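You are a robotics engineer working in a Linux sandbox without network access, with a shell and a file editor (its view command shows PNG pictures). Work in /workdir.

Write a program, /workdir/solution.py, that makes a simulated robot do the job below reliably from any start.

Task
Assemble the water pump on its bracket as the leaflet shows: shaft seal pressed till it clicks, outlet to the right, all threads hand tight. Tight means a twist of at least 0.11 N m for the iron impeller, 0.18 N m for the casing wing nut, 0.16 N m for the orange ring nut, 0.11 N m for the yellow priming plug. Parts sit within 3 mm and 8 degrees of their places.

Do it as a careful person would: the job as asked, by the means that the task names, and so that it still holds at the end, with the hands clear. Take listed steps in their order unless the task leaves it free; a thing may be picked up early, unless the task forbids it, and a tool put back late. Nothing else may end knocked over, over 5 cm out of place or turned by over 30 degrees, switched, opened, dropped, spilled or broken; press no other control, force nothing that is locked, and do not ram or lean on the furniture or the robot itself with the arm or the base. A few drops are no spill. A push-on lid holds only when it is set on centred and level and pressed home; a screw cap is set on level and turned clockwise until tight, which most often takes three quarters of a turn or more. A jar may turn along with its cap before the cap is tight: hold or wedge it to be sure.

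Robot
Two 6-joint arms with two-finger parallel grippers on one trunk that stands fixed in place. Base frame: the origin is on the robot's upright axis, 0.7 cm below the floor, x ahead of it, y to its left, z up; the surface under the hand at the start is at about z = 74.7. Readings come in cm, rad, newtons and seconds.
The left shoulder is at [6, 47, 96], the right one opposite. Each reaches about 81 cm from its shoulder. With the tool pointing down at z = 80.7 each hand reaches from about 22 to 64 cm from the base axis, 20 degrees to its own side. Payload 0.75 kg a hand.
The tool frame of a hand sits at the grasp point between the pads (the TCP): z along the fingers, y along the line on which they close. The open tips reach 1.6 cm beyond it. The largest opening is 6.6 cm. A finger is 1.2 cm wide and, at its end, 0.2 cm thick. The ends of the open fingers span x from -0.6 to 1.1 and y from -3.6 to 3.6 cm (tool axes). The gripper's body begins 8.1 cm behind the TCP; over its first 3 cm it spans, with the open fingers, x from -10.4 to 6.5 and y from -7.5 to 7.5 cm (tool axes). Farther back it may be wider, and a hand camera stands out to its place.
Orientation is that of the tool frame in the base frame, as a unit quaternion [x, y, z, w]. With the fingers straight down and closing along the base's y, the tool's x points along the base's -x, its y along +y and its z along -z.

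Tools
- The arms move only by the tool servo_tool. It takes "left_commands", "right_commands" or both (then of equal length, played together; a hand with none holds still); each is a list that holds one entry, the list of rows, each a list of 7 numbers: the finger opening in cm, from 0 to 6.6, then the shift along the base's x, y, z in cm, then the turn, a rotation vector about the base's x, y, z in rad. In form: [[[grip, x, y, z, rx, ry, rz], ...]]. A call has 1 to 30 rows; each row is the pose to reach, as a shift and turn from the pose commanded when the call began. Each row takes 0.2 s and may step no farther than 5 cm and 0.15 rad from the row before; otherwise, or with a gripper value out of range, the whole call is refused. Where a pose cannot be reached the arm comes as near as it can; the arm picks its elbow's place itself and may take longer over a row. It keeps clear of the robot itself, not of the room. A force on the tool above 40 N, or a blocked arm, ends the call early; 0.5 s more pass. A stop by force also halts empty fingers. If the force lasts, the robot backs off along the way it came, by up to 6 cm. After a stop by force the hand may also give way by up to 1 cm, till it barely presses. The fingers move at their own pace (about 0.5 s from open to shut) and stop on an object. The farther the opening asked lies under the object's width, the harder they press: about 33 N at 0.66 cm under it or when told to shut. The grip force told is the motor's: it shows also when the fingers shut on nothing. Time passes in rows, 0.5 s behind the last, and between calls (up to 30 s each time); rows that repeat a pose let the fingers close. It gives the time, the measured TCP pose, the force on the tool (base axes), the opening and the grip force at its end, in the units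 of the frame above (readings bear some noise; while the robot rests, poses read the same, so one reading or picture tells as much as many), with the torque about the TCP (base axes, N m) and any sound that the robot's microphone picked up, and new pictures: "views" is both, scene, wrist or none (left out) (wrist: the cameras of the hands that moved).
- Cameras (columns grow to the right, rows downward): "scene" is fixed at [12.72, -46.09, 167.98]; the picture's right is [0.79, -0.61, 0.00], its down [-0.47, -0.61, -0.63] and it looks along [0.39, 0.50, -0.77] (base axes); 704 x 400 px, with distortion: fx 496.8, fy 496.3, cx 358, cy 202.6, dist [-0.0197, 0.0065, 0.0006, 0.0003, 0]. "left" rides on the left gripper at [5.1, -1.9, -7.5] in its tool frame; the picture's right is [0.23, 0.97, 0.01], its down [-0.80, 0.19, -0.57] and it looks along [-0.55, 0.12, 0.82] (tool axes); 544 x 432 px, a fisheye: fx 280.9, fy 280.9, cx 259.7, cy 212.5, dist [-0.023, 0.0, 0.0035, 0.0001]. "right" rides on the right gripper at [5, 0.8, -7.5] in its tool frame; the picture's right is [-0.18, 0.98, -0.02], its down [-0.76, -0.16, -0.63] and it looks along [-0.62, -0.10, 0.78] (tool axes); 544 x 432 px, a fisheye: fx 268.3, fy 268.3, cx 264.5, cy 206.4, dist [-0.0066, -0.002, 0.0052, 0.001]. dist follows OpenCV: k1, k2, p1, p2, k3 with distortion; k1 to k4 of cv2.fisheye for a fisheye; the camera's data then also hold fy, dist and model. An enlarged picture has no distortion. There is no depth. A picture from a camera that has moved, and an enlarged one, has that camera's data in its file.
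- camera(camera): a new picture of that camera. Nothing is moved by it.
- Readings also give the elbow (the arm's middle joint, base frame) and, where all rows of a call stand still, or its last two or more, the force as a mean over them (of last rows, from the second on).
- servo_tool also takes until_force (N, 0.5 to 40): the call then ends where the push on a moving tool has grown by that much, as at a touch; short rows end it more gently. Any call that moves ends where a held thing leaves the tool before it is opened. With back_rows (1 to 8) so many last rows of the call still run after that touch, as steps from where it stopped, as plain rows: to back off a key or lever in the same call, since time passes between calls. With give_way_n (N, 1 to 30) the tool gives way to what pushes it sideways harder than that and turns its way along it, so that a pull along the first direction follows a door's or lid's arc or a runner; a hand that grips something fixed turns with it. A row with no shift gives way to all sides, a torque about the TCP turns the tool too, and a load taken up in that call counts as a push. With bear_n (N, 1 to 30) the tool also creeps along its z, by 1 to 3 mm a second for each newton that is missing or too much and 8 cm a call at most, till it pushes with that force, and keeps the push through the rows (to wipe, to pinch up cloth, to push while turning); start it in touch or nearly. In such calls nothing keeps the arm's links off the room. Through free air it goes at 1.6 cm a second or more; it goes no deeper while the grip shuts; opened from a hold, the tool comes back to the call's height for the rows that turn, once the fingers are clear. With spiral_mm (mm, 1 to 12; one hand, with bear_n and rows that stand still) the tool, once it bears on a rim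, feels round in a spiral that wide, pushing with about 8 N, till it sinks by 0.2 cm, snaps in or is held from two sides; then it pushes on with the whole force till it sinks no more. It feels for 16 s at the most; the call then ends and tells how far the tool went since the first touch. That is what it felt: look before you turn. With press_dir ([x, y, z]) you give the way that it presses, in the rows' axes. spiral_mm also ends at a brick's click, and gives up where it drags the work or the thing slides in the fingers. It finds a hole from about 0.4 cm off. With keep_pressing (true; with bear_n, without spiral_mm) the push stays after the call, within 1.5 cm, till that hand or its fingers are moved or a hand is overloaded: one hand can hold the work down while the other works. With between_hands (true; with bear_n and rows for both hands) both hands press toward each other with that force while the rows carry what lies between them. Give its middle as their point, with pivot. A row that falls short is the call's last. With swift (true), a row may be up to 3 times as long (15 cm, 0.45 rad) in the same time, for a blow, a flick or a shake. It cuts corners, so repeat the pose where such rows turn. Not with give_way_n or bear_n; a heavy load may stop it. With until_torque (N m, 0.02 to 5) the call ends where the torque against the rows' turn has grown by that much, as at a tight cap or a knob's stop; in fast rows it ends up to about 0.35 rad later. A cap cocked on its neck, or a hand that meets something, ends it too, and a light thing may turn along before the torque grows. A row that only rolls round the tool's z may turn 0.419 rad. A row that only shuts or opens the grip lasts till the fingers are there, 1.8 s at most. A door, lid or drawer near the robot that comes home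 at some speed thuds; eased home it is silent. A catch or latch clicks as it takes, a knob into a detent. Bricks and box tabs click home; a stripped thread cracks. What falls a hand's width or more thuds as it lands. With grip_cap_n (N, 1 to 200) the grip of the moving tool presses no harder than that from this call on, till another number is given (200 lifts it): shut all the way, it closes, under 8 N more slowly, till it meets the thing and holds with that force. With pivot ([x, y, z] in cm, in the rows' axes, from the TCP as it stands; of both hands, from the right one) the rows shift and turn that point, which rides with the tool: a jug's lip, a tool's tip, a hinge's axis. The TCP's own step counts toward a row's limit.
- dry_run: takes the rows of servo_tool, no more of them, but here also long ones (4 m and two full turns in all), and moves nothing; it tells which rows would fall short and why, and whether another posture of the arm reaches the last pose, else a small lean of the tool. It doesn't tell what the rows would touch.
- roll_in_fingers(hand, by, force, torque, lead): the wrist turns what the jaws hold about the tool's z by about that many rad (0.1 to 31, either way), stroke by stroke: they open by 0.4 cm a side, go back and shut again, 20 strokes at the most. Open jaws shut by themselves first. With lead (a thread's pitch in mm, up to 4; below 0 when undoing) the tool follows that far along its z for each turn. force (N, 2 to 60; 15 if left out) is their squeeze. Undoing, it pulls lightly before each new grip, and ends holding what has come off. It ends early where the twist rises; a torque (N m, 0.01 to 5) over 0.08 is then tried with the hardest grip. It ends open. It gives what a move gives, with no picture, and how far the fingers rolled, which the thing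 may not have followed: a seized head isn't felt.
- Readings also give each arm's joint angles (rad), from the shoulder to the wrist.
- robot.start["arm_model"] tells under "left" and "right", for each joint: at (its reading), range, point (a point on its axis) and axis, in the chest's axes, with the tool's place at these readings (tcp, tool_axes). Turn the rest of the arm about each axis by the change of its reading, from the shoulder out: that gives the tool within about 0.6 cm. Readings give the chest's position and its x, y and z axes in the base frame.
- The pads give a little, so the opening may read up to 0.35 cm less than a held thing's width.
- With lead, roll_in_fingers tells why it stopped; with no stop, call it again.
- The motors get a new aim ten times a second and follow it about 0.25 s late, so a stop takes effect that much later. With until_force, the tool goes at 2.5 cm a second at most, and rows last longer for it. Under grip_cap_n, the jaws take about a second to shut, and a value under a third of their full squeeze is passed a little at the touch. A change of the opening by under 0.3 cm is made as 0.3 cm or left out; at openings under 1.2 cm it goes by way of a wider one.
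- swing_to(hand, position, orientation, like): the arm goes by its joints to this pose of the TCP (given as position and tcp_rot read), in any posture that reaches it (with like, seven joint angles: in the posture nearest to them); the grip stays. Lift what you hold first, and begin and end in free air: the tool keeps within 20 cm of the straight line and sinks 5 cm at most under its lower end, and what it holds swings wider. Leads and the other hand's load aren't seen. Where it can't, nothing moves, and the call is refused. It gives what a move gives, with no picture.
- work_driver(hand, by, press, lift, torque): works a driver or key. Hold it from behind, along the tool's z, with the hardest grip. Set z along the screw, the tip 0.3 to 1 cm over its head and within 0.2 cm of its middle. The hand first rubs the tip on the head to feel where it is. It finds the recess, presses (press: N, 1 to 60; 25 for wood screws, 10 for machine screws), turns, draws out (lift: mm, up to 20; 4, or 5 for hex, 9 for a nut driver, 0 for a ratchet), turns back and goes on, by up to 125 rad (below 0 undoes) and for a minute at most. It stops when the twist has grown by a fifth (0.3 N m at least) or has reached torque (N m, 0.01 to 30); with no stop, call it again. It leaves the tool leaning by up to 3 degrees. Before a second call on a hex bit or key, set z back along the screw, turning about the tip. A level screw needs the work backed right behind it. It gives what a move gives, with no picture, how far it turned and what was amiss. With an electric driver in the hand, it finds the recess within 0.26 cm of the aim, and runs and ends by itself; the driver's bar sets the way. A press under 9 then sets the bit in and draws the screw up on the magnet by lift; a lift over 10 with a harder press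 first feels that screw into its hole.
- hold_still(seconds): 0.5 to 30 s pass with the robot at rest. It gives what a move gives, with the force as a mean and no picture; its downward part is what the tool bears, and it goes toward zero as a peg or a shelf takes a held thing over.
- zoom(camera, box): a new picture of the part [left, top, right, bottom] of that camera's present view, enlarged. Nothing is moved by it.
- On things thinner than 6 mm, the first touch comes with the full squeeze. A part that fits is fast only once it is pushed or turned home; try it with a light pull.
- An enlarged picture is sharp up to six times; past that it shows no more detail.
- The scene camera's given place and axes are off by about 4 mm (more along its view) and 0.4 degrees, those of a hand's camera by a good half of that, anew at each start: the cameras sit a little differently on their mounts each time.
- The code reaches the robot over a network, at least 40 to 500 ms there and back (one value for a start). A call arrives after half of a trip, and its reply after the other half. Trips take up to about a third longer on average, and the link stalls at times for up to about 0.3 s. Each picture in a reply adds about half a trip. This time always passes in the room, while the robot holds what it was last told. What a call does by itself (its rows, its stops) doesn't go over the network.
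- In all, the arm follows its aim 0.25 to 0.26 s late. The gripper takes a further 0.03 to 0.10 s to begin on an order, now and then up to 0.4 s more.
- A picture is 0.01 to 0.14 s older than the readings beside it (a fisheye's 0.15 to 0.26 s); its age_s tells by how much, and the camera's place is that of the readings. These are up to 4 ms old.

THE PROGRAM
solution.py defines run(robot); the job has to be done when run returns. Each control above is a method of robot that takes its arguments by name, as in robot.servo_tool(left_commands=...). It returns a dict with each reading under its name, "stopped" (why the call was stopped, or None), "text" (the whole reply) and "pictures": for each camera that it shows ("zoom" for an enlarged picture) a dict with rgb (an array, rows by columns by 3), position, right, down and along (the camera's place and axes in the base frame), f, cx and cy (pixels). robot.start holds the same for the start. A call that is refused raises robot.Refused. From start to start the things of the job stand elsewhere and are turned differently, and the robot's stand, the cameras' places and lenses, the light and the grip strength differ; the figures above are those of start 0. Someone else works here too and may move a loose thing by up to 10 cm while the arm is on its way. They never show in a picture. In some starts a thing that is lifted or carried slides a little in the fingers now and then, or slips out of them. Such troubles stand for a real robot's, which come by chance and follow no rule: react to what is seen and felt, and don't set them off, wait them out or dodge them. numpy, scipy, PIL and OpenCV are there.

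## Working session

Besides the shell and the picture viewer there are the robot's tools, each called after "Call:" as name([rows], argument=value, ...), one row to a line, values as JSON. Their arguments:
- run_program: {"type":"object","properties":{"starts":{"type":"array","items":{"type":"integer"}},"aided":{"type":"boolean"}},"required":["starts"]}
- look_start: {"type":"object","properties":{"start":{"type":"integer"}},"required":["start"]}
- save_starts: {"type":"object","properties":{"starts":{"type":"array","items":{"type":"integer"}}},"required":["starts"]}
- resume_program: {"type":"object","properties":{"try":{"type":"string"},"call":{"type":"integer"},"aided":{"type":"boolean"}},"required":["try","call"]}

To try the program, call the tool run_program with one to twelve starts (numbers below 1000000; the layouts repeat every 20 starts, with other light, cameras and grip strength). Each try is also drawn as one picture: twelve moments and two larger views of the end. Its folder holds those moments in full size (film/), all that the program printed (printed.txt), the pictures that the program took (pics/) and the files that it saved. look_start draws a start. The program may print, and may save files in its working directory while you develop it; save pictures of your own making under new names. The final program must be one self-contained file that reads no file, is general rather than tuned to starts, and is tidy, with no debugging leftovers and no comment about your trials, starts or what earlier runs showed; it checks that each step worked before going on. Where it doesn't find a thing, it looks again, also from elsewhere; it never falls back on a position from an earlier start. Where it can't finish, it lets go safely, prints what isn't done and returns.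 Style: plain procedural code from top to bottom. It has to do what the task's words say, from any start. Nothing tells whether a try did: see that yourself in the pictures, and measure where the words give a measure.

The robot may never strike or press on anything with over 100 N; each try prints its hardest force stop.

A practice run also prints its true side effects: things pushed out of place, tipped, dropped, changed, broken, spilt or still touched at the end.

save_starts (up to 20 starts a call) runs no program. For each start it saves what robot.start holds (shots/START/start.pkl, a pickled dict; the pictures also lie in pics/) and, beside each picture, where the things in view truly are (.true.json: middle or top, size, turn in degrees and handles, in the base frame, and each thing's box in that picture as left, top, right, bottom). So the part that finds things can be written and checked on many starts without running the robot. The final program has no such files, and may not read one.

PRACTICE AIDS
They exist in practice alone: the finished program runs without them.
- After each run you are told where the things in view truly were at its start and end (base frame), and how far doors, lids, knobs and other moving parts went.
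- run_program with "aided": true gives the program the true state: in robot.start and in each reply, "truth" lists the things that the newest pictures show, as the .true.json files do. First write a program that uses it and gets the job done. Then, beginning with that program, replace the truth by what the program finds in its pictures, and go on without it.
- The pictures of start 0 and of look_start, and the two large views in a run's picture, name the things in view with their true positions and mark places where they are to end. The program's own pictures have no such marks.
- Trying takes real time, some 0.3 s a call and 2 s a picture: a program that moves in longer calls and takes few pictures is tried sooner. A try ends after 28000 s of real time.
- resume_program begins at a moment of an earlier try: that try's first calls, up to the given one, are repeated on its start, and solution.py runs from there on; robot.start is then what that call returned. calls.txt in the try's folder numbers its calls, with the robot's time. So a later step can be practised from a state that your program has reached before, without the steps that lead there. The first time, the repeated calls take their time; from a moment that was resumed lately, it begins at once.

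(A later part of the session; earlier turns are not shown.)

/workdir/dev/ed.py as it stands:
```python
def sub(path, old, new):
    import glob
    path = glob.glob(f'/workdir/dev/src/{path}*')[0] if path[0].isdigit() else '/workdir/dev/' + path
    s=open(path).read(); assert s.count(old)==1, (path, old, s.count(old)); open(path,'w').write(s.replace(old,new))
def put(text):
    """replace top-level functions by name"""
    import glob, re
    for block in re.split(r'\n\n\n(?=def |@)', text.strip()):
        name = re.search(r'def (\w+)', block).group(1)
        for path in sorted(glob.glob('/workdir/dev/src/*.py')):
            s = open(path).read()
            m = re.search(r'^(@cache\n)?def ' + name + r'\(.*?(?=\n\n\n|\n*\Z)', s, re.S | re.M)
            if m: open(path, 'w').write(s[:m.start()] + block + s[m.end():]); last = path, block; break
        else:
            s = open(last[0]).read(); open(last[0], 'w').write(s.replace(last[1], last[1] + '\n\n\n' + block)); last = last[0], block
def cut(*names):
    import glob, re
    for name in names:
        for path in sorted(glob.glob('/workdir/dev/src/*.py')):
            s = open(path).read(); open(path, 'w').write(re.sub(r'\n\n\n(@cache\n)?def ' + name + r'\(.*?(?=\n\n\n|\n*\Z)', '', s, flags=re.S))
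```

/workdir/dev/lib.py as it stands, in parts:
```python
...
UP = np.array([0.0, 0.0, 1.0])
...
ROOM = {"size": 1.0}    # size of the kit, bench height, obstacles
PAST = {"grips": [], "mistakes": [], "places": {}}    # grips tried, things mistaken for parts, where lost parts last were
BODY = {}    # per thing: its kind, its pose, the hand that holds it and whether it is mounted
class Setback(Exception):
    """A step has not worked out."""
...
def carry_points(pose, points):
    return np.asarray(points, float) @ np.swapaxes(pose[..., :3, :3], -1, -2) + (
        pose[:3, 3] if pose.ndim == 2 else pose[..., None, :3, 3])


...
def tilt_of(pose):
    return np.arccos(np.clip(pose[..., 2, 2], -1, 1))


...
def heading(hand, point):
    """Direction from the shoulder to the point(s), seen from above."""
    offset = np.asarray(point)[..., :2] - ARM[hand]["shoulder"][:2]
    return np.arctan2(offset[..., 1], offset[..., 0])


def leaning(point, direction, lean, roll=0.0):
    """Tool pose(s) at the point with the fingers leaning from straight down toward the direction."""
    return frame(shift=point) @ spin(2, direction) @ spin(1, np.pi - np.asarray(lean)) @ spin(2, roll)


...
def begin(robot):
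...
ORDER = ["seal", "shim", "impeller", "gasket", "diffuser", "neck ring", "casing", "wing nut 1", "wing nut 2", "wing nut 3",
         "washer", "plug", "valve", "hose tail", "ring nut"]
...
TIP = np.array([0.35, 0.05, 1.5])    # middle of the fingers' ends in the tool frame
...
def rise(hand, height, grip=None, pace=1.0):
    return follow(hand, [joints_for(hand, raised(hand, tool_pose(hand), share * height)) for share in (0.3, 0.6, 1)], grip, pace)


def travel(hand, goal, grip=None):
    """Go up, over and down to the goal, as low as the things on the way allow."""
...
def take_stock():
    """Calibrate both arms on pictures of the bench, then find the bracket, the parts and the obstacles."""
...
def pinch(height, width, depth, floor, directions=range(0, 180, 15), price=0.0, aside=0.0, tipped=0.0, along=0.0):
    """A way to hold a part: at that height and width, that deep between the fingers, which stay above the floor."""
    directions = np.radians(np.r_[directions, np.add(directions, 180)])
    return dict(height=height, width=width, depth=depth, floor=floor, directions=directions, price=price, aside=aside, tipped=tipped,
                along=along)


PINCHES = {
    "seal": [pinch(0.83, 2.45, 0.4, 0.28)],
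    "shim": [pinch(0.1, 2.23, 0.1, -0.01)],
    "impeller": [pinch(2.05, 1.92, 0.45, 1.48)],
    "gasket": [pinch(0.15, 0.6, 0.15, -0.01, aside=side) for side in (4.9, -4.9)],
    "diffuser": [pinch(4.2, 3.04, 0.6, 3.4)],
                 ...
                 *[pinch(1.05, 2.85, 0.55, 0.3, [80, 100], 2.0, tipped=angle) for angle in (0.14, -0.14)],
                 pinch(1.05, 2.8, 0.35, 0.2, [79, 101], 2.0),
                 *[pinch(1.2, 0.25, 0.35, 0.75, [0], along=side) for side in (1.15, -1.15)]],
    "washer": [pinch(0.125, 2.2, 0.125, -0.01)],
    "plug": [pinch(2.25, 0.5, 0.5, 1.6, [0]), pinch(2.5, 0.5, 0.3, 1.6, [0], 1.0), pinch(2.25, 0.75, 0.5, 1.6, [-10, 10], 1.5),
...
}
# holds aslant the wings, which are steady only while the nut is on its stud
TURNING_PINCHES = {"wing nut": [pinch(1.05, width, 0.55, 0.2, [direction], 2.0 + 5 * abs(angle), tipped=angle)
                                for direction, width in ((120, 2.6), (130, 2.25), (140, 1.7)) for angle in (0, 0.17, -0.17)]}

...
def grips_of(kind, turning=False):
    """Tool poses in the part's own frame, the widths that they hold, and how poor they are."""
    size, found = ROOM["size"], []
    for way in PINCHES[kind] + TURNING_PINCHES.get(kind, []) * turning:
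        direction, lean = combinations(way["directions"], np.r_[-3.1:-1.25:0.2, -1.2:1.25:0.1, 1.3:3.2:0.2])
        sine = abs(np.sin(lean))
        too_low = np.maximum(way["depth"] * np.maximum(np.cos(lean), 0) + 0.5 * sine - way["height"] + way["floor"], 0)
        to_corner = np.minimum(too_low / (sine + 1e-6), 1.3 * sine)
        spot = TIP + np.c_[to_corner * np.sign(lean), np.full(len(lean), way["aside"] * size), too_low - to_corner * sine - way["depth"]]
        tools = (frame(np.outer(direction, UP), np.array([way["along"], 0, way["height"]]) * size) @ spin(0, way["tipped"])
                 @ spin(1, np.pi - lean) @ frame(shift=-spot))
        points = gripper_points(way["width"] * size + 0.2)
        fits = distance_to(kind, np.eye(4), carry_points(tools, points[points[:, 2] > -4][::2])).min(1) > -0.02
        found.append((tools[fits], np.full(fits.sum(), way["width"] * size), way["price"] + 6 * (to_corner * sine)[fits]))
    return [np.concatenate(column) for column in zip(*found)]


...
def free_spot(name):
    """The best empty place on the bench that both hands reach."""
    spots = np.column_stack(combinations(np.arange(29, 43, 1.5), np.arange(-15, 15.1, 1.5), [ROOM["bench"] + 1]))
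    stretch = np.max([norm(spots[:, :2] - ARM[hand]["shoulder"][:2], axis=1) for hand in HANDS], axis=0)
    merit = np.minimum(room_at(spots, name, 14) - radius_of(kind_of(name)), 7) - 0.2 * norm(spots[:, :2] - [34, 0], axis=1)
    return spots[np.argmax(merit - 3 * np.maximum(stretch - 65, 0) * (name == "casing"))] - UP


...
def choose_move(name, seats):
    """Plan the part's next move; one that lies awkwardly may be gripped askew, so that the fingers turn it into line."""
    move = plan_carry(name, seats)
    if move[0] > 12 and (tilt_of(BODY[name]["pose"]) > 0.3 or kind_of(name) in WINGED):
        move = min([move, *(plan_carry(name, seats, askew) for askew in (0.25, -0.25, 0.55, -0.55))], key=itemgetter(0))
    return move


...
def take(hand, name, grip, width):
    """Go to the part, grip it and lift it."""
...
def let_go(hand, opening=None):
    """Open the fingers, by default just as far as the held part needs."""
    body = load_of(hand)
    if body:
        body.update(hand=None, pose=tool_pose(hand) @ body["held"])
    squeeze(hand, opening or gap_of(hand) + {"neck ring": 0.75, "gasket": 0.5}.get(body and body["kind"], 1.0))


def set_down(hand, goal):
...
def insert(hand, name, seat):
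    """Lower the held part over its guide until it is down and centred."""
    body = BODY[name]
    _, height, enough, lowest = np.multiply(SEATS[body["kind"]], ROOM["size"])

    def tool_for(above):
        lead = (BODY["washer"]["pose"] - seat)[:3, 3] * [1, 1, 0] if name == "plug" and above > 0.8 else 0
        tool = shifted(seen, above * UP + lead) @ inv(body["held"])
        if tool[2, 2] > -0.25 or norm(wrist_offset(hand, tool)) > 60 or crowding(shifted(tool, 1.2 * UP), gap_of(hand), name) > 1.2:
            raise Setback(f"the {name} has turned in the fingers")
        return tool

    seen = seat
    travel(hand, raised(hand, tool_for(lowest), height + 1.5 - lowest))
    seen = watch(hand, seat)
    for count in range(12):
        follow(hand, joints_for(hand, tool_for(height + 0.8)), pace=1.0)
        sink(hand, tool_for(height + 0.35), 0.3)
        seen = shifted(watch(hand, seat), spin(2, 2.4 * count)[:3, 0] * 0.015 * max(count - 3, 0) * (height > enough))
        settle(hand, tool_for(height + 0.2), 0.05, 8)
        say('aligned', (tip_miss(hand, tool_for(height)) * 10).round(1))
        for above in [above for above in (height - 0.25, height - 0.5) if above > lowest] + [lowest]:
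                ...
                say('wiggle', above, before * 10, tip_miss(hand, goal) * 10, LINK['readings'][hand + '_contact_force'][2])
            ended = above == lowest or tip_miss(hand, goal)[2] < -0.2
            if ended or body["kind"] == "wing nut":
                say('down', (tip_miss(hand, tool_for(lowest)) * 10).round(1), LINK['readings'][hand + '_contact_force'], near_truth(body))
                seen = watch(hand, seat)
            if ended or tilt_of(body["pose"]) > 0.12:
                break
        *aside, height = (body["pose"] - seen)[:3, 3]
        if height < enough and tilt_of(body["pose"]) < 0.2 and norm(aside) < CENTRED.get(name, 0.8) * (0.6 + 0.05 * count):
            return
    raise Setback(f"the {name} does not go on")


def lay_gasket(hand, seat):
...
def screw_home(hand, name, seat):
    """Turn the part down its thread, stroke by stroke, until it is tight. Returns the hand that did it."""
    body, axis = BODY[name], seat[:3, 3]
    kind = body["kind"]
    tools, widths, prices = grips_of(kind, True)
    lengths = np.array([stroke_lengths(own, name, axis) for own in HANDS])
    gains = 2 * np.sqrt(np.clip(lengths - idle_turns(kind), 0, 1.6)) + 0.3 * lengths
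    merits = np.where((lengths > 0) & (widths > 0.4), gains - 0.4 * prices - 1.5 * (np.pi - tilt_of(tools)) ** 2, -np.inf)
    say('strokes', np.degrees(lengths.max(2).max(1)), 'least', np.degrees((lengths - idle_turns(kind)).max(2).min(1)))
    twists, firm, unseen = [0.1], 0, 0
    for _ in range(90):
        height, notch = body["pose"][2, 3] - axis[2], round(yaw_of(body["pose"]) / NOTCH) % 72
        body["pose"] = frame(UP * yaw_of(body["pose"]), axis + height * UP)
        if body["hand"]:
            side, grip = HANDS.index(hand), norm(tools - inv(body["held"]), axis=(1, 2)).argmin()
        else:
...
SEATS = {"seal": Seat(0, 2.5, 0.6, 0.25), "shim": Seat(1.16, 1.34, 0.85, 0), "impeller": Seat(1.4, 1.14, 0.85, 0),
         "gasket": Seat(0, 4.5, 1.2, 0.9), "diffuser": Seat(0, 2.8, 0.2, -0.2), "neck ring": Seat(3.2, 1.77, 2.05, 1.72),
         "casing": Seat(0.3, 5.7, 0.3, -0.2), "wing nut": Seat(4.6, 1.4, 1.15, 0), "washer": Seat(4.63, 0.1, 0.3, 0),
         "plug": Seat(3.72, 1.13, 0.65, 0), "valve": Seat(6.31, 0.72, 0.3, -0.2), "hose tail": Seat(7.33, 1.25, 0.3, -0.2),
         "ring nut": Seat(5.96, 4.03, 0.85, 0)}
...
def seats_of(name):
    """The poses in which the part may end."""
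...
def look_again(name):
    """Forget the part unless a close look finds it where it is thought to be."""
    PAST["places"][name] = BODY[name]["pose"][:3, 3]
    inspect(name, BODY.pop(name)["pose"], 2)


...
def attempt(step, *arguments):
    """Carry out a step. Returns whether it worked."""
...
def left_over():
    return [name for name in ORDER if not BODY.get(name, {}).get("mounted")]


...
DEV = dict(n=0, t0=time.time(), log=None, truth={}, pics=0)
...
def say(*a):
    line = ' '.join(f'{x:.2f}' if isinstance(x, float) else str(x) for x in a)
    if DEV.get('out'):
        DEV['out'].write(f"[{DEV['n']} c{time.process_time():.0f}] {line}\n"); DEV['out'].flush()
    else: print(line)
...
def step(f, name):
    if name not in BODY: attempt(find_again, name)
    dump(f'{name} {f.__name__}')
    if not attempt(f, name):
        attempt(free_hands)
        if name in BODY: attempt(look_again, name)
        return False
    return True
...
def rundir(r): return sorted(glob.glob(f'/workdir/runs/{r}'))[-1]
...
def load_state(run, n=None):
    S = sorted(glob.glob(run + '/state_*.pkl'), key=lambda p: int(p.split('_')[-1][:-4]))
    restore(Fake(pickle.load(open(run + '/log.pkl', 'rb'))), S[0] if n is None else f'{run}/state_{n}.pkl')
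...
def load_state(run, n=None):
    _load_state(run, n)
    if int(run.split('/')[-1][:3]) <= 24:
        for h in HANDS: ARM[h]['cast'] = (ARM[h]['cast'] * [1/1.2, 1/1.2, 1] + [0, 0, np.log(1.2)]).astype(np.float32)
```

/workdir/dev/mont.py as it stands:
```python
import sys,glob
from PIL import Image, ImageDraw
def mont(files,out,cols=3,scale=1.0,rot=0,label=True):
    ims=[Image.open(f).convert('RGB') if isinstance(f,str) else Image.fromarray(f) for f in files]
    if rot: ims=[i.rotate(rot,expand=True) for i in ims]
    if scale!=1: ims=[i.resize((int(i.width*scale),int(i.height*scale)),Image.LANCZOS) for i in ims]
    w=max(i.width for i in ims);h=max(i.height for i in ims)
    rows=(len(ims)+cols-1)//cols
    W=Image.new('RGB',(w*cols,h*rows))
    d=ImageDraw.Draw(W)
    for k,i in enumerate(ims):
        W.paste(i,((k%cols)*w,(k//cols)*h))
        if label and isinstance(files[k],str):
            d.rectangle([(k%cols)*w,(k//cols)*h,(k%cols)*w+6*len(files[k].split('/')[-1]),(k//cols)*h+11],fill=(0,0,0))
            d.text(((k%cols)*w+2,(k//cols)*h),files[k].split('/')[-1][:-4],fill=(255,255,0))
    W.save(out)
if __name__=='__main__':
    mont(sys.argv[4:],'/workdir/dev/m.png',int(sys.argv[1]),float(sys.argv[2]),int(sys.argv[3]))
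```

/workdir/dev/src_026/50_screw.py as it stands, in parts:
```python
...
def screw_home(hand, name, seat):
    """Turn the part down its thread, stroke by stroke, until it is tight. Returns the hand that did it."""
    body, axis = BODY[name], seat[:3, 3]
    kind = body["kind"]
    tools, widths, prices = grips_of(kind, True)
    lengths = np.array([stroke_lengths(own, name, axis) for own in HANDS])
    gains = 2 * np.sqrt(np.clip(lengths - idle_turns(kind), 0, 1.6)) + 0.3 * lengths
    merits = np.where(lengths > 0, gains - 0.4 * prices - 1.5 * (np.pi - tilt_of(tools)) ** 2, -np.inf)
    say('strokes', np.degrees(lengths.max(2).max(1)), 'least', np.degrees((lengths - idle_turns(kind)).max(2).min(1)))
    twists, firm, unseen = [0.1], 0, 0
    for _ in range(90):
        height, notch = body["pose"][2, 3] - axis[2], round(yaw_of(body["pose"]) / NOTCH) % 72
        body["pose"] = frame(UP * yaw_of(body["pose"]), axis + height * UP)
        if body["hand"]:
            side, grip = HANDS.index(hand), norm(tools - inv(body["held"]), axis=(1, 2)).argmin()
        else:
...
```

```bash
cd /workdir/dev && cat > p1.py <<'EOF'
from ed import *
sub('50', '''np.where((lengths > 0) & (widths > 0.4), gains''', '''np.where(lengths > 0, gains''')
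sub('40', '''    for way in PINCHES[kind] + TURNING_PINCHES.get(kind, []) * turning:''', '''    for way in PINCHES[kind] + (TURNING_PINCHES if turning else CARRYING_PINCHES) * (kind == "wing nut"):''')
sub('40', ''',
                 pinch(1.05, 2.8, 0.35, 0.2, [79, 101], 2.0),
                 *[pinch(1.2, 0.25, 0.35, 0.75, [0], along=side) for side in (1.15, -1.15)]],''', '''],''')
sub('40', '''# holds aslant the wings, which are steady only while the nut is on its stud
TURNING_PINCHES = {"wing nut": [pinch(1.05, width, 0.55, 0.2, [direction], 2.0 + 5 * abs(angle), tipped=angle)
                                for direction, width in ((120, 2.6), (130, 2.25), (140, 1.7)) for angle in (0, 0.17, -0.17)]}''',
'''# more holds on a wing nut: for one that lies on its side, by one wing, and aslant the wings, which is steady only on the stud
CARRYING_PINCHES = [pinch(1.05, 2.8, 0.35, 0.2, [79, 101], 2.0), *[pinch(1.2, 0.25, 0.35, 0.75, [0], along=side) for side in (1.15, -1.15)]]
TURNING_PINCHES = [pinch(1.05, width, 0.55, 0.2, [direction], 2.0 + 5 * abs(angle), tipped=angle)
                   for direction, width in ((120, 2.6), (130, 2.25), (140, 1.7)) for angle in (0, 0.17, -0.17)]''')
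sub('45', '''    _, height, enough, lowest = np.multiply(SEATS[body["kind"]], ROOM["size"])
''', '''    _, entry, enough, lowest = np.multiply(SEATS[body["kind"]], ROOM["size"])
''')
sub('45', '''    seen = seat
    travel''', '''    seen, height = seat, entry
    travel''')
sub('45', '''(0.6 + 0.05 * count):
            return
''', '''(0.6 + 0.05 * count):
            return
        if tilt_of(body["pose"]) > 0.12:
            height = entry
''')
EOF
python3 p1.py
cat > e13.py <<'EOF'
def experiment(robot):
    global screw_home, grips_of
    begin(robot); take_stock()
    for n in ORDER[:6] + ORDER[10:]: ORDER.remove(n)
    for _ in range(5):
        if not BODY.get('casing', {}).get('mounted'): step(mount, 'casing')
    plain = grips_of
    def trial(name):
        seats = seats_of('wing nut 1')
        for _ in range(3):
            cost, hand, grip, width, goal = choose_move(name, seats)
            if cost > 55: raise Setback('no grip')
            take(hand, name, grip, width)
            if any(np.allclose(goal, s) for s in seats): break
            set_down(hand, goal); look_again(name)
            if name not in BODY: raise Setback('lost')
        else: raise Setback('no way')
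        for k in range(4):
            say('TRIAL', name, k, width)
            insert(hand, name, goal); say('INSERTED'); rise(hand, 3.5)
        spot = free_spot(name)
        travel(hand, leaning(spot + 7 * UP, heading(hand, spot) + 1.0, 0.7)); let_go(hand); rise(hand, 4)
        PAST['places'][name] = spot; del BODY[name]
    for name, lo, hi in (('wing nut 1', 0, .4), ('wing nut 2', 1, 1.5), ('wing nut 3', 2.5, 3)):
        def grips_of(kind, turning=False):
            t, w, p = plain(kind, turning)
            return t, w, p + 12 * ((w < lo) | (w > hi))
        step(trial, name)
        if name not in BODY: attempt(find_again, name)
    grips_of = plain
    full = screw_home
    def screw_home(hand, name, seat): return full(hand, name, seat) if name == 'wing nut 1' else hand
    for name in ORDER[1:]:
        for _ in range(5):
            if not BODY.get(name, {}).get('mounted') and DEV['n'] < 1700:
                if name not in BODY: attempt(find_again, name)
                if name in BODY: step(mount, name)
    attempt(free_hands)
    print(left_over())
EOF
./b e13 && cat > t.py <<'EOF'
from lib import *
import lib
for r,ns in (('205',(671,823,873)),('209',(791,889,981)),('207',(900,)),('213',(781,))):
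    for n in ns:
        load_state(rundir('026_start'+r),n); grips_of.cache_clear(); t=time.time()
        m=choose_move('wing nut 1',seats_of('wing nut 1')); P=BODY['wing nut 1']['pose']
        print(r,n,'goal tilt',np.degrees(tilt_of(m[4])).round(),'roll',np.degrees(np.arcsin((P@m[2])[2,1])).round(),'tip in nut',carry_points(m[2],TIP),round(time.time()-t))
t,w,p=grips_of('wing nut'); print({round(x,2):(w==x).sum() for x in set(w)})
EOF
python3 t.py
```

```text
plan wing nut 1 0.00 ('right', True, array([17., 17.]), np.float64(1.2)) 0.77 checks 19
205 671 goal tilt 0.0 roll 0.0 tip in nut [ 0.09 -0.    0.29] 1
plan wing nut 1 0.00 ('left', True, array([36., 63.]), np.float64(2.7)) 8.52 checks 140
205 823 goal tilt 0.0 roll 1.0 tip in nut [ 0.06 -0.31  0.85] 1
plan wing nut 1 0.00 ('left', True, array([36., 63.]), np.float64(2.7)) 8.19 checks 144
205 873 goal tilt 0.0 roll 3.0 tip in nut [ 0.06 -0.31  0.85] 1
plan wing nut 1 0.00 ('left', True, array([29., 29.]), np.float64(1.2)) 2.02 checks 17
209 791 goal tilt 0.0 roll 0.0 tip in nut [0.24 0.   0.37] 0
plan wing nut 1 0.00 ('right', True, array([47., 52.]), np.float64(2.7)) 8.01 checks 118
209 889 goal tilt 0.0 roll 3.0 tip in nut [ 0.05 -0.27  0.8 ] 1
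plan wing nut 1 0.00 ('right', True, array([53., 46.]), np.float64(2.7)) 8.25 checks 133
209 981 goal tilt 0.0 roll 0.0 tip in nut [-0.05 -0.25  0.77] 1
plan wing nut 1 0.00 ('left', True, array([17., 17.]), np.float64(1.1)) 0.57 checks 35
207 900 goal tilt 0.0 roll -0.0 tip in nut [-0.09 -0.02  0.29] 0
plan wing nut 1 0.00 ('right', True, array([34., 34.]), np.float64(1.2)) 2.66 checks 10
213 781 goal tilt 0.0 roll -0.0 tip in nut [ 0.27 -0.1   0.43] 0
{np.float64(0.25): np.int64(152), np.float64(1.2): np.int64(450), np.float64(2.86): np.int64(450), np.float64(2.81): np.int64(450), np.float64(1.25): np.int64(360)}
```

Call:
run_program(starts=[223,226,228,231,232,234,235,236,238,239], aided=true)

```text
start 223: the program ran to its end; ended at 2470 s after 1431 calls; force stops 0; side effects: none; picture: runs/027_start223/film.png
truly, at the start (base frame, cm): brass shim middle [50.2, -34.7, 76.4], turned -83.0 degrees; cream diffuser middle [32.6, -11.2, 77.0], turned 100.0 degrees; red neck ring middle [49.2, 22.3, 74.9]; large casing gasket middle [59.1, -38.6, 76.5], turned -98.0 degrees; blue pump casing middle [61.3, -8.3, 77.9], turned -173.0 degrees; check valve middle [66.8, -52.6, 75.7], turned -120.0 degrees; grey hose tail middle [43.2, 3.7, 76.8], turned 143.0 degrees; green plug washer middle [43.5, -38.8, 75.7], turned -85.0 degrees; shaft seal middle [47.9, -52.1, 75.2], turned -72.0 degrees; iron impeller middle [40.5, 24.0, 75.9], turned 146.0 degrees; casing wing nut middle [40.7, -43.8, 76.3], turned -129.0 degrees; casing wing nut middle [37.2, -27.6, 75.3], turned -55.0 degrees; casing wing nut middle [47.0, -45.9, 76.3], turned -112.0 degrees; orange ring nut middle [56.6, 10.5, 75.6], turned -104.0 degrees; yellow priming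 plug middle [41.9, -55.3, 75.7], turned -121.0 degrees; yellow tee spanner middle [50.0, -58.6, 80.2], turned -2.0 degrees
truly, at the end (base frame, cm): brass shim middle [50.2, -34.7, 76.4], turned -83.0 degrees; cream diffuser middle [32.6, -11.3, 77.0], turned 100.0 degrees; red neck ring middle [49.2, 22.3, 74.9]; large casing gasket middle [59.1, -38.6, 76.5], turned -98.0 degrees; blue pump casing middle [51.4, -20.4, 81.1], turned -92.0 degrees; check valve middle [66.8, -52.6, 75.7], turned -120.0 degrees; grey hose tail middle [43.2, 3.7, 76.8], turned 143.0 degrees; green plug washer middle [43.5, -38.8, 75.7], turned -85.0 degrees; shaft seal middle [47.9, -52.1, 75.2], turned -72.0 degrees; iron impeller middle [40.5, 24.0, 75.9], turned 146.0 degrees; casing wing nut middle [56.3, -22.1, 83.5], turned -123.0 degrees; casing wing nut middle [51.7, -13.5, 82.7], turned 155.0 degrees; casing wing nut middle [46.5, -21.7, 83.5], turned -105.0 degrees; orange ring nut middle [56.6, 10.5, 75.6], turned -104.0 degrees; rubber grommet middle [44.2, 39.3, 76.5], turned -126.0 degrees; rubber grommet middle [47.3, 47.5, 76.6], turned -92.0 degrees
[]
real 2798 cpu 164 pics 249 mem 413

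start 226: the program ran to its end; ended at 1993 s after 1100 calls; force stops 1, the hardest at 40 N; side effects: none; picture: runs/027_start226/film.png
truly, at the start (base frame, cm): brass shim middle [43.6, -25.9, 74.1], turned -117.0 degrees; cream diffuser middle [28.1, -22.1, 75.6], turned -128.0 degrees; red neck ring middle [52.9, 39.4, 73.3]; large casing gasket middle [58.1, -26.9, 75.0], turned -95.0 degrees; blue pump casing middle [61.9, 9.1, 76.4], turned -90.0 degrees; check valve middle [40.5, -13.3, 74.2], turned 159.0 degrees; grey hose tail middle [60.4, 23.3, 75.3], turned -160.0 degrees; green plug washer middle [47.8, -29.4, 74.5], turned -88.0 degrees; shaft seal middle [63.7, -49.2, 73.6], turned 136.0 degrees; iron impeller middle [66.9, 30.5, 74.4], turned 26.0 degrees; casing wing nut middle [48.2, 9.2, 73.8], turned 54.0 degrees; casing wing nut middle [53.0, -12.7, 74.4], turned 13.0 degrees; casing wing nut middle [36.9, -36.8, 73.8], turned 95.0 degrees; orange ring nut middle [28.9, -0.2, 74.1], turned -87.0 degrees; yellow priming plug middle [34.4, -30.7, 74.2], turned 132.0 degrees; yellow tee spanner middle [47.0, -46.0, 78.2], turned -4.0 degrees
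truly, at the end (base frame, cm): brass shim middle [43.6, -25.9, 74.1], turned -117.0 degrees; cream diffuser middle [28.1, -22.1, 75.6], turned -128.0 degrees; red neck ring middle [52.9, 39.4, 73.3]; large casing gasket middle [58.1, -26.9, 75.0], turned -95.0 degrees; blue pump casing middle [49.8, -7.8, 79.7], turned -94.0 degrees; check valve middle [40.5, -13.3, 74.2], turned 159.0 degrees; grey hose tail middle [60.4, 23.3, 75.3], turned -160.0 degrees; shaft seal middle [63.7, -49.2, 73.6], turned 136.0 degrees; iron impeller middle [66.9, 30.5, 74.4], turned 26.0 degrees; casing wing nut middle [50.2, -0.7, 81.5], turned -55.0 degrees; casing wing nut middle [44.6, -9.1, 82.3], turned -48.0 degrees; casing wing nut middle [54.7, -9.8, 82.3], turned 55.0 degrees; orange ring nut middle [28.9, -0.2, 74.1], turned -87.0 degrees; yellow priming plug middle [34.4, -30.7, 74.2], turned 132.0 degrees; rubber grommet middle [44.8, 56.9, 74.8], turned -58.0 degrees; rubber grommet middle [45.6, 61.9, 74.8], turned -68.0 degrees
[]
real 2269 cpu 159 pics 192 mem 382

start 228: the program ran to its end; ended at 258 s after 144 calls; force stops 0; side effects: none; picture: runs/027_start228/film.png
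truly, at the start (base frame, cm): brass shim middle [43.8, -16.6, 75.4], turned -111.0 degrees; cream diffuser middle [50.5, 16.1, 76.9], turned 54.0 degrees; red neck ring middle [66.6, 30.6, 74.6]; large casing gasket middle [60.1, -20.3, 76.3], turned -97.0 degrees; blue pump casing middle [65.3, 14.5, 77.7], turned -95.0 degrees; check valve middle [43.0, -22.3, 76.4], turned 57.0 degrees; grey hose tail middle [56.1, 39.9, 76.6], turned 9.0 degrees; green plug washer middle [49.3, -19.4, 76.2], turned -104.0 degrees; shaft seal middle [72.7, -25.9, 74.9], turned -62.0 degrees; iron impeller middle [38.9, 27.6, 75.6], turned 34.0 degrees; casing wing nut middle [61.3, -6.3, 75.1], turned 179.0 degrees; casing wing nut middle [40.6, -0.5, 75.1], turned 9.0 degrees; casing wing nut middle [29.4, -3.6, 75.1], turned 46.0 degrees; orange ring nut middle [33.1, 15.8, 75.4], turned 145.0 degrees; yellow priming plug middle [41.1, -9.7, 75.4], turned -27.0 degrees; yellow tee spanner middle [48.1, -39.8, 79.7], turned -6.0 degrees
truly, at the end (base frame, cm): brass shim middle [43.8, -16.6, 75.4], turned -111.0 degrees; cream diffuser middle [50.5, 16.1, 76.9], turned 54.0 degrees; red neck ring middle [66.6, 30.6, 74.6]; large casing gasket middle [60.1, -20.3, 76.3], turned -97.0 degrees; blue pump casing middle [65.3, 14.5, 77.7], turned -95.0 degrees; check valve middle [43.0, -22.3, 76.4], turned 57.0 degrees; grey hose tail middle [56.1, 39.9, 76.6], turned 9.0 degrees; green plug washer middle [49.3, -19.4, 76.2], turned -104.0 degrees; shaft seal middle [72.7, -25.9, 74.9], turned -62.0 degrees; iron impeller middle [38.9, 27.6, 75.6], turned 34.0 degrees; casing wing nut middle [61.3, -6.3, 75.1], turned 179.0 degrees; casing wing nut middle [40.6, -0.5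, 75.1], turned 9.0 degrees; casing wing nut middle [29.4, -3.6, 75.1], turned 46.0 degrees; orange ring nut middle [33.1, 15.8, 75.4], turned 145.0 degrees; yellow priming plug middle [41.1, -9.7, 75.4], turned -27.0 degrees; yellow tee spanner middle [48.1, -39.8, 79.7], turned -6.0 degrees
ution.py", line 1387, in take_stock
    ROOM["edges"] = raised_edges(views)
                    ~~~~~~~~~~~~^^^^^^^
  File "solution.py", line 1223, in raised_edges
    even, odd, share = layer_of(views, height)[[0, 1, 6]][:, rows, columns].astype(np.float32)
                       ~~~~~~~~~~~~~~~~~~~~~~~~~~~~~~~~~~^^^^^^^^^^^^^^^^^^
IndexError: index 852 is out of bounds for axis 2 with size 852

real 338 cpu 31 pics 50 mem 289

start 231: the program ran to its end; ended at 1960 s after 1333 calls; force stops 1, the hardest at 40 N; side effects: none; picture: runs/027_start231/film.png
truly, at the start (base frame, cm): brass shim middle [47.6, -8.9, 76.4], turned -95.0 degrees; cream diffuser middle [30.1, 5.3, 77.1], turned 118.0 degrees; red neck ring middle [47.7, 52.4, 74.9]; large casing gasket middle [56.4, -11.7, 76.5], turned -90.0 degrees; blue pump casing middle [57.1, 24.0, 78.0], turned -121.0 degrees; check valve middle [70.2, 40.3, 75.7], turned 137.0 degrees; grey hose tail middle [32.2, 29.7, 76.8], turned 177.0 degrees; green plug washer middle [41.9, -9.6, 75.7], turned -96.0 degrees; shaft seal middle [57.5, -22.0, 76.1], turned 106.0 degrees; iron impeller middle [54.0, 2.9, 76.9], turned -71.0 degrees; casing wing nut middle [39.8, 24.5, 75.4], turned -51.0 degrees; casing wing nut middle [43.5, -17.4, 76.3], turned -1.0 degrees; casing wing nut middle [29.9, -20.2, 75.4], turned 124.0 degrees; orange ring nut middle [29.7, 39.7, 75.7], turned -125.0 degrees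; yellow priming plug middle [54.7, 10.4, 76.3], turned -179.0 degrees; yellow tee spanner middle [48.7, -31.9, 79.8], turned 1.0 degrees
truly, at the end (base frame, cm): 
['wing nut 2']
real 2348 cpu 172 pics 243 mem 361

start 232: the program ran to its end; ended at 1493 s after 1054 calls; force stops 1, the hardest at 40 N; side effects: none; picture: runs/027_start232/film.png
truly, at the start (base frame, cm): brass shim middle [43.5, -19.7, 75.0], turned -87.0 degrees; cream diffuser middle [29.8, 17.4, 76.4], turned -74.0 degrees; red neck ring middle [35.0, 34.3, 74.2]; large casing gasket middle [59.4, -19.9, 75.8], turned -87.0 degrees; blue pump casing middle [55.9, 14.0, 77.2], turned -20.0 degrees; check valve middle [63.3, -31.4, 75.1], turned 34.0 degrees; grey hose tail middle [36.6, 8.1, 76.1], turned 170.0 degrees; green plug washer middle [47.7, -18.8, 75.0], turned -84.0 degrees; shaft seal middle [74.6, -26.1, 74.5], turned -27.0 degrees; iron impeller middle [71.7, 32.9, 75.2], turned 20.0 degrees; casing wing nut middle [46.8, -25.1, 75.6], turned -158.0 degrees; casing wing nut middle [34.0, -3.8, 74.7], turned 72.0 degrees; casing wing nut middle [56.9, -10.2, 74.7], turned 107.0 degrees; orange ring nut middle [33.5, 28.1, 75.0], turned 3.0 degrees; yellow priming plug middle [42.7, 2.2, 75.6], turned -106.0 degrees; yellow tee spanner middle [51.1, -40.4, 79.1], turned 3.0 degrees
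truly, at the end (base frame, cm): brass shim middle [43.5, -19.7, 75.0], turned -87.0 degrees; cream diffuser middle [29.8, 17.4, 76.4], turned -74.0 degrees; red neck ring middle [35.0, 34.3, 74.2]; large casing gasket middle [59.4, -19.9, 75.8], turned -87.0 degrees; blue pump casing middle [49.4, -2.1, 80.4], turned -87.0 degrees; check valve middle [63.3, -31.4, 75.1], turned 34.0 degrees; grey hose tail middle [36.6, 8.1, 76.1], turned 170.0 degrees; green plug washer middle [47.7, -18.8, 75.0], turned -84.0 degrees; shaft seal middle [74.6, -26.1, 74.5], turned -27.0 degrees; iron impeller middle [71.7, 32.9, 75.2], turned 20.0 degrees; casing wing nut middle [34.8, -14.8, 74.4], turned 53.0 degrees; casing wing nut middle [49.0, 4.7, 82.1], turned -152.0 degrees; casing wing nut middle [44.5, -4.0, 82.9], turned 60.0 degrees; orange ring nut middle [33.5, 28.1, 75.0], turned 3.0 degrees; yellow priming plug middle [42.7, 2.2, 75.6], turned -106.0 degrees; friction spring middle [46.2, 59.3, 75.4], turned -112.0 degrees
['wing nut 2']
real 2078 cpu 262 pics 210 mem 388

start 234: the program ran to its end; ended at 2233 s after 1525 calls; force stops 0; side effects: none; picture: runs/027_start234/film.png
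truly, at the start (base frame, cm): brass shim middle [41.6, -23.1, 75.8], turned -108.0 degrees; cream diffuser middle [37.1, -4.9, 77.3], turned 11.0 degrees; red neck ring middle [46.9, 38.9, 75.0]; large casing gasket middle [56.0, -28.4, 76.7], turned -104.0 degrees; blue pump casing middle [60.2, 9.2, 78.2], turned 82.0 degrees; check valve middle [28.6, -36.1, 75.9], turned 92.0 degrees; grey hose tail middle [54.5, 31.6, 77.0], turned 33.0 degrees; green plug washer middle [41.3, -27.5, 75.9], turned -93.0 degrees; shaft seal middle [54.2, -37.1, 76.3], turned -6.0 degrees; iron impeller middle [41.8, 21.2, 76.1], turned 67.0 degrees; casing wing nut middle [66.2, -10.6, 75.5], turned -177.0 degrees; casing wing nut middle [51.3, 5.1, 75.5], turned 44.0 degrees; casing wing nut middle [36.6, -24.8, 76.5], turned 120.0 degrees; orange ring nut middle [30.8, 3.8, 75.8], turned -156.0 degrees; yellow priming plug middle [45.8, -11.8, 76.5], turned 161.0 degrees; yellow tee spanner middle [42.4, -45.4, 80.5], turned -12.0 degrees
truly, at the end (base frame, cm): brass shim middle [41.6, -23.1, 75.8], turned -108.0 degrees; cream diffuser middle [37.1, -4.9, 77.3], turned 11.0 degrees; red neck ring middle [46.9, 38.9, 75.0]; large casing gasket middle [56.0, -28.4, 76.7], turned -104.0 degrees; blue pump casing middle [40.0, 7.1, 78.2], turned 60.0 degrees; check valve middle [28.6, -36.1, 75.9], turned 92.0 degrees; grey hose tail middle [54.5, 31.6, 77.0], turned 33.0 degrees; green plug washer middle [41.3, -27.5, 75.9], turned -93.0 degrees; shaft seal middle [54.2, -37.1, 76.3], turned -6.0 degrees; iron impeller middle [41.8, 21.2, 76.1], turned 67.0 degrees; casing wing nut middle [55.0, -10.7, 84.2], turned -137.0 degrees; casing wing nut middle [51.9, -0.9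, 83.7], turned 150.0 degrees; casing wing nut middle [44.9, -8.6, 84.2], turned -133.0 degrees; orange ring nut middle [30.8, 3.8, 75.8], turned -156.0 degrees; yellow priming plug middle [45.8, -11.8, 76.5], turned 161.0 degrees; water pump leaflet middle [78.0, -22.1, 88.0], turned -100.0 degrees
['casing']
real 2483 cpu 146 pics 242 mem 347

start 235: the program ran to its end; ended at 2018 s after 1189 calls; force stops 1, the hardest at 45 N; side effects: none; picture: runs/027_start235/film.png
truly, at the start (base frame, cm): brass shim middle [52.0, -13.6, 76.4], turned -104.0 degrees; cream diffuser middle [42.4, 19.1, 77.0], turned -127.0 degrees; red neck ring middle [53.9, 48.4, 74.9]; large casing gasket middle [62.0, -15.9, 76.5], turned -100.0 degrees; blue pump casing middle [62.4, 22.1, 77.9], turned -6.0 degrees; check valve middle [48.0, -3.3, 76.0], turned 28.0 degrees; grey hose tail middle [75.3, 34.4, 76.8], turned 178.0 degrees; green plug washer middle [45.5, -17.1, 75.7], turned -95.0 degrees; shaft seal middle [55.9, -29.2, 75.2], turned -84.0 degrees; iron impeller middle [49.2, 31.6, 75.9], turned -58.0 degrees; casing wing nut middle [29.7, -10.9, 75.4], turned -80.0 degrees; casing wing nut middle [34.6, -10.7, 75.4], turned 25.0 degrees; casing wing nut middle [30.8, -17.7, 75.4], turned -171.0 degrees; orange ring nut middle [37.5, 3.3, 75.6], turned -61.0 degrees; yellow priming plug middle [47.6, -12.8, 76.6], turned 90.0 degrees; yellow tee spanner middle [50.5, -35.0, 80.3], turned -6.0 degrees
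truly, at the end (base frame, cm): brass shim middle [52.0, -13.6, 76.4], turned -104.0 degrees; cream diffuser middle [42.4, 19.1, 77.0], turned -127.0 degrees; red neck ring middle [53.9, 48.4, 74.9]; large casing gasket middle [62.0, -15.9, 76.5], turned -100.0 degrees; blue pump casing middle [54.3, 3.1, 81.1], turned -96.0 degrees; check valve middle [48.0, -3.3, 76.0], turned 28.0 degrees; grey hose tail middle [75.3, 34.4, 76.8], turned 178.0 degrees; green plug washer middle [45.5, -17.1, 75.7], turned -95.0 degrees; shaft seal middle [55.9, -29.2, 75.2], turned -84.0 degrees; iron impeller middle [49.2, 31.6, 75.9], turned -58.0 degrees; casing wing nut middle [49.3, 2.0, 83.5], turned -22.0 degrees; casing wing nut middle [59.0, 1.0, 83.5], turned 128.0 degrees; casing wing nut middle [55.0, 9.9, 82.7], turned -44.0 degrees; orange ring nut middle [37.5, 3.4, 75.6], turned -61.0 degrees; yellow priming plug middle [47.6, -12.8, 76.6], turned 90.0 degrees; dowel sleeve middle [38.1, -42.9, 75.5], turned -106.0 degrees
[]
real 2324 cpu 154 pics 227 mem 367

start 236: the program ran to its end; ended at 3804 s after 1750 calls; force stops 0; side effects: none; picture: runs/027_start236/film.png
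truly, at the start (base frame, cm): brass shim middle [52.7, -26.4, 76.8], turned -93.0 degrees; cream diffuser middle [37.9, -3.6, 77.4], turned -18.0 degrees; red neck ring middle [52.8, 30.8, 75.2]; large casing gasket middle [61.0, -30.1, 76.9], turned -88.0 degrees; blue pump casing middle [58.7, 5.1, 78.3], turned -166.0 degrees; check valve middle [57.7, -17.3, 76.6], turned -180.0 degrees; grey hose tail middle [32.0, 7.1, 77.2], turned -11.0 degrees; green plug washer middle [51.1, -35.1, 76.0], turned -101.0 degrees; shaft seal middle [47.0, -30.1, 76.5], turned 95.0 degrees; iron impeller middle [41.5, 31.5, 76.2], turned -96.0 degrees; casing wing nut middle [77.8, -31.9, 75.7], turned 179.0 degrees; casing wing nut middle [49.5, -45.7, 75.7], turned -154.0 degrees; casing wing nut middle [27.3, -36.7, 75.7], turned -65.0 degrees; orange ring nut middle [66.3, 22.8, 76.0], turned -130.0 degrees; yellow priming plug middle [48.9, -21.1, 76.1], turned 78.0 degrees; yellow tee spanner middle [54.1, -50.2, 80.6], turned 1.0 degrees
truly, at the end (base frame, cm): brass shim middle [52.7, -26.4, 76.8], turned -93.0 degrees; cream diffuser middle [37.9, -3.6, 77.4], turned -18.0 degrees; red neck ring middle [52.8, 30.8, 75.2]; large casing gasket middle [61.0, -30.1, 76.9], turned -88.0 degrees; blue pump casing middle [53.3, -11.9, 81.6], turned -89.0 degrees; check valve middle [57.7, -17.3, 76.6], turned -180.0 degrees; grey hose tail middle [32.0, 7.1, 77.2], turned -11.0 degrees; green plug washer middle [51.1, -35.1, 76.0], turned -101.0 degrees; shaft seal middle [47.0, -30.1, 76.5], turned 95.0 degrees; iron impeller middle [41.5, 31.5, 76.2], turned -96.0 degrees; casing wing nut middle [29.1, -15.0, 75.7], turned -144.0 degrees; casing wing nut middle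 [42.5, 9.1, 75.7], turned 102.0 degrees; casing wing nut middle [53.2, -4.9, 84.2], turned -131.0 degrees; orange ring nut middle [66.3, 22.8, 76.0], turned -130.0 degrees; yellow priming plug middle [48.9, -21.1, 76.1], turned 78.0 degrees; rubber grommet middle [44.4, 47.0, 76.6], turned -80.0 degrees
['wing nut 1', 'wing nut 2', 'wing nut 3']
real 3894 cpu 842 pics 460 mem 322

start 238: the program ran to its end; ended at 1395 s after 1126 calls; force stops 0; side effects: none; picture: runs/027_start238/film.png
truly, at the start (base frame, cm): brass shim middle [41.1, -22.7, 74.6], turned -121.0 degrees; cream diffuser middle [64.3, 6.4, 76.1], turned 162.0 degrees; red neck ring middle [60.9, -12.6, 73.9]; large casing gasket middle [55.3, -29.2, 75.5], turned -105.0 degrees; blue pump casing middle [51.5, 5.2, 77.0], turned -110.0 degrees; grey hose tail middle [67.3, 25.9, 75.8], turned -172.0 degrees; green plug washer middle [44.7, -32.7, 74.7], turned -104.0 degrees; shaft seal middle [38.8, -37.5, 74.7], turned 64.0 degrees; iron impeller middle [38.6, 6.1, 74.9], turned -34.0 degrees; casing wing nut middle [35.7, -26.2, 75.3], turned 21.0 degrees; casing wing nut middle [34.8, -4.3, 74.4], turned 64.0 degrees; casing wing nut middle [33.7, -12.0, 74.4], turned 25.0 degrees; orange ring nut middle [43.1, 25.3, 74.6], turned 66.0 degrees; yellow priming plug middle [40.0, -8.5, 74.7], turned 128.0 degrees; yellow tee spanner middle [40.9, -47.0, 78.7], turned -13.0 degrees; rubber intake sleeve middle [34.4, -45.5, 75.0], turned -99.0 degrees
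truly, at the end (base frame, cm): 
['wing nut 1']
real 1814 cpu 158 pics 224 mem 321

start 239: the program ran to its end; ended at 1496 s after 1035 calls; force stops 2, the hardest at 41 N; side effects: wp nut0 was turned back after it was tightened; picture: runs/027_start239/film.png
truly, at the start (base frame, cm): brass shim middle [40.3, -27.0, 74.3], turned -111.0 degrees; cream diffuser middle [59.8, -15.5, 75.8], turned 176.0 degrees; red neck ring middle [41.8, 27.8, 73.6]; large casing gasket middle [54.4, -31.2, 75.2], turned -94.0 degrees; blue pump casing middle [59.1, 5.4, 76.7], turned -112.0 degrees; check valve middle [33.8, -46.7, 74.4], turned 91.0 degrees; grey hose tail middle [49.4, 27.5, 75.5], turned -20.0 degrees; green plug washer middle [39.6, -33.6, 74.4], turned -90.0 degrees; shaft seal middle [75.1, -41.1, 73.9], turned 50.0 degrees; iron impeller middle [63.5, 19.3, 74.6], turned 129.0 degrees; casing wing nut middle [45.0, -19.8, 73.8], turned 163.0 degrees; casing wing nut middle [24.4, -20.4, 74.1], turned -161.0 degrees; casing wing nut middle [40.6, -11.5, 74.3], turned -167.0 degrees; orange ring nut middle [37.7, 7.0, 74.3], turned -155.0 degrees; yellow priming plug middle [55.4, -46.4, 74.4], turned 171.0 degrees; yellow tee spanner middle [43.8, -50.2, 78.7], turned -7.0 degrees
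truly, at the end (base frame, cm): brass shim middle [40.3, -27.0, 74.3], turned -111.0 degrees; cream diffuser middle [59.8, -15.5, 75.8], turned 176.0 degrees; red neck ring middle [41.8, 27.8, 73.6]; large casing gasket middle [54.4, -31.2, 75.2], turned -94.0 degrees; blue pump casing middle [48.7, -12.3, 79.9], turned -97.0 degrees; check valve middle [33.8, -46.7, 74.4], turned 91.0 degrees; grey hose tail middle [49.4, 27.5, 75.5], turned -20.0 degrees; green plug washer middle [39.6, -33.6, 74.4], turned -90.0 degrees; shaft seal middle [75.1, -41.1, 73.9], turned 50.0 degrees; iron impeller middle [63.5, 19.3, 74.6], turned 129.0 degrees; casing wing nut middle [49.5, -5.3, 82.5], turned -123.0 degrees; casing wing nut middle [43.4, -13.3, 82.5], turned -128.0 degrees; casing wing nut middle [28.0, -5.2, 73.8], turned 88.0 degrees; orange ring nut middle [37.7, 7.0, 74.3], turned -155.0 degrees; yellow priming plug middle [55.4, -46.4, 74.4], turned 171.0 degrees; water pump leaflet middle [78.4, -12.4, 86.3], turned -95.0 degrees
['wing nut 1', 'wing nut 2']
real 1943 cpu 260 pics 217 mem 330
```

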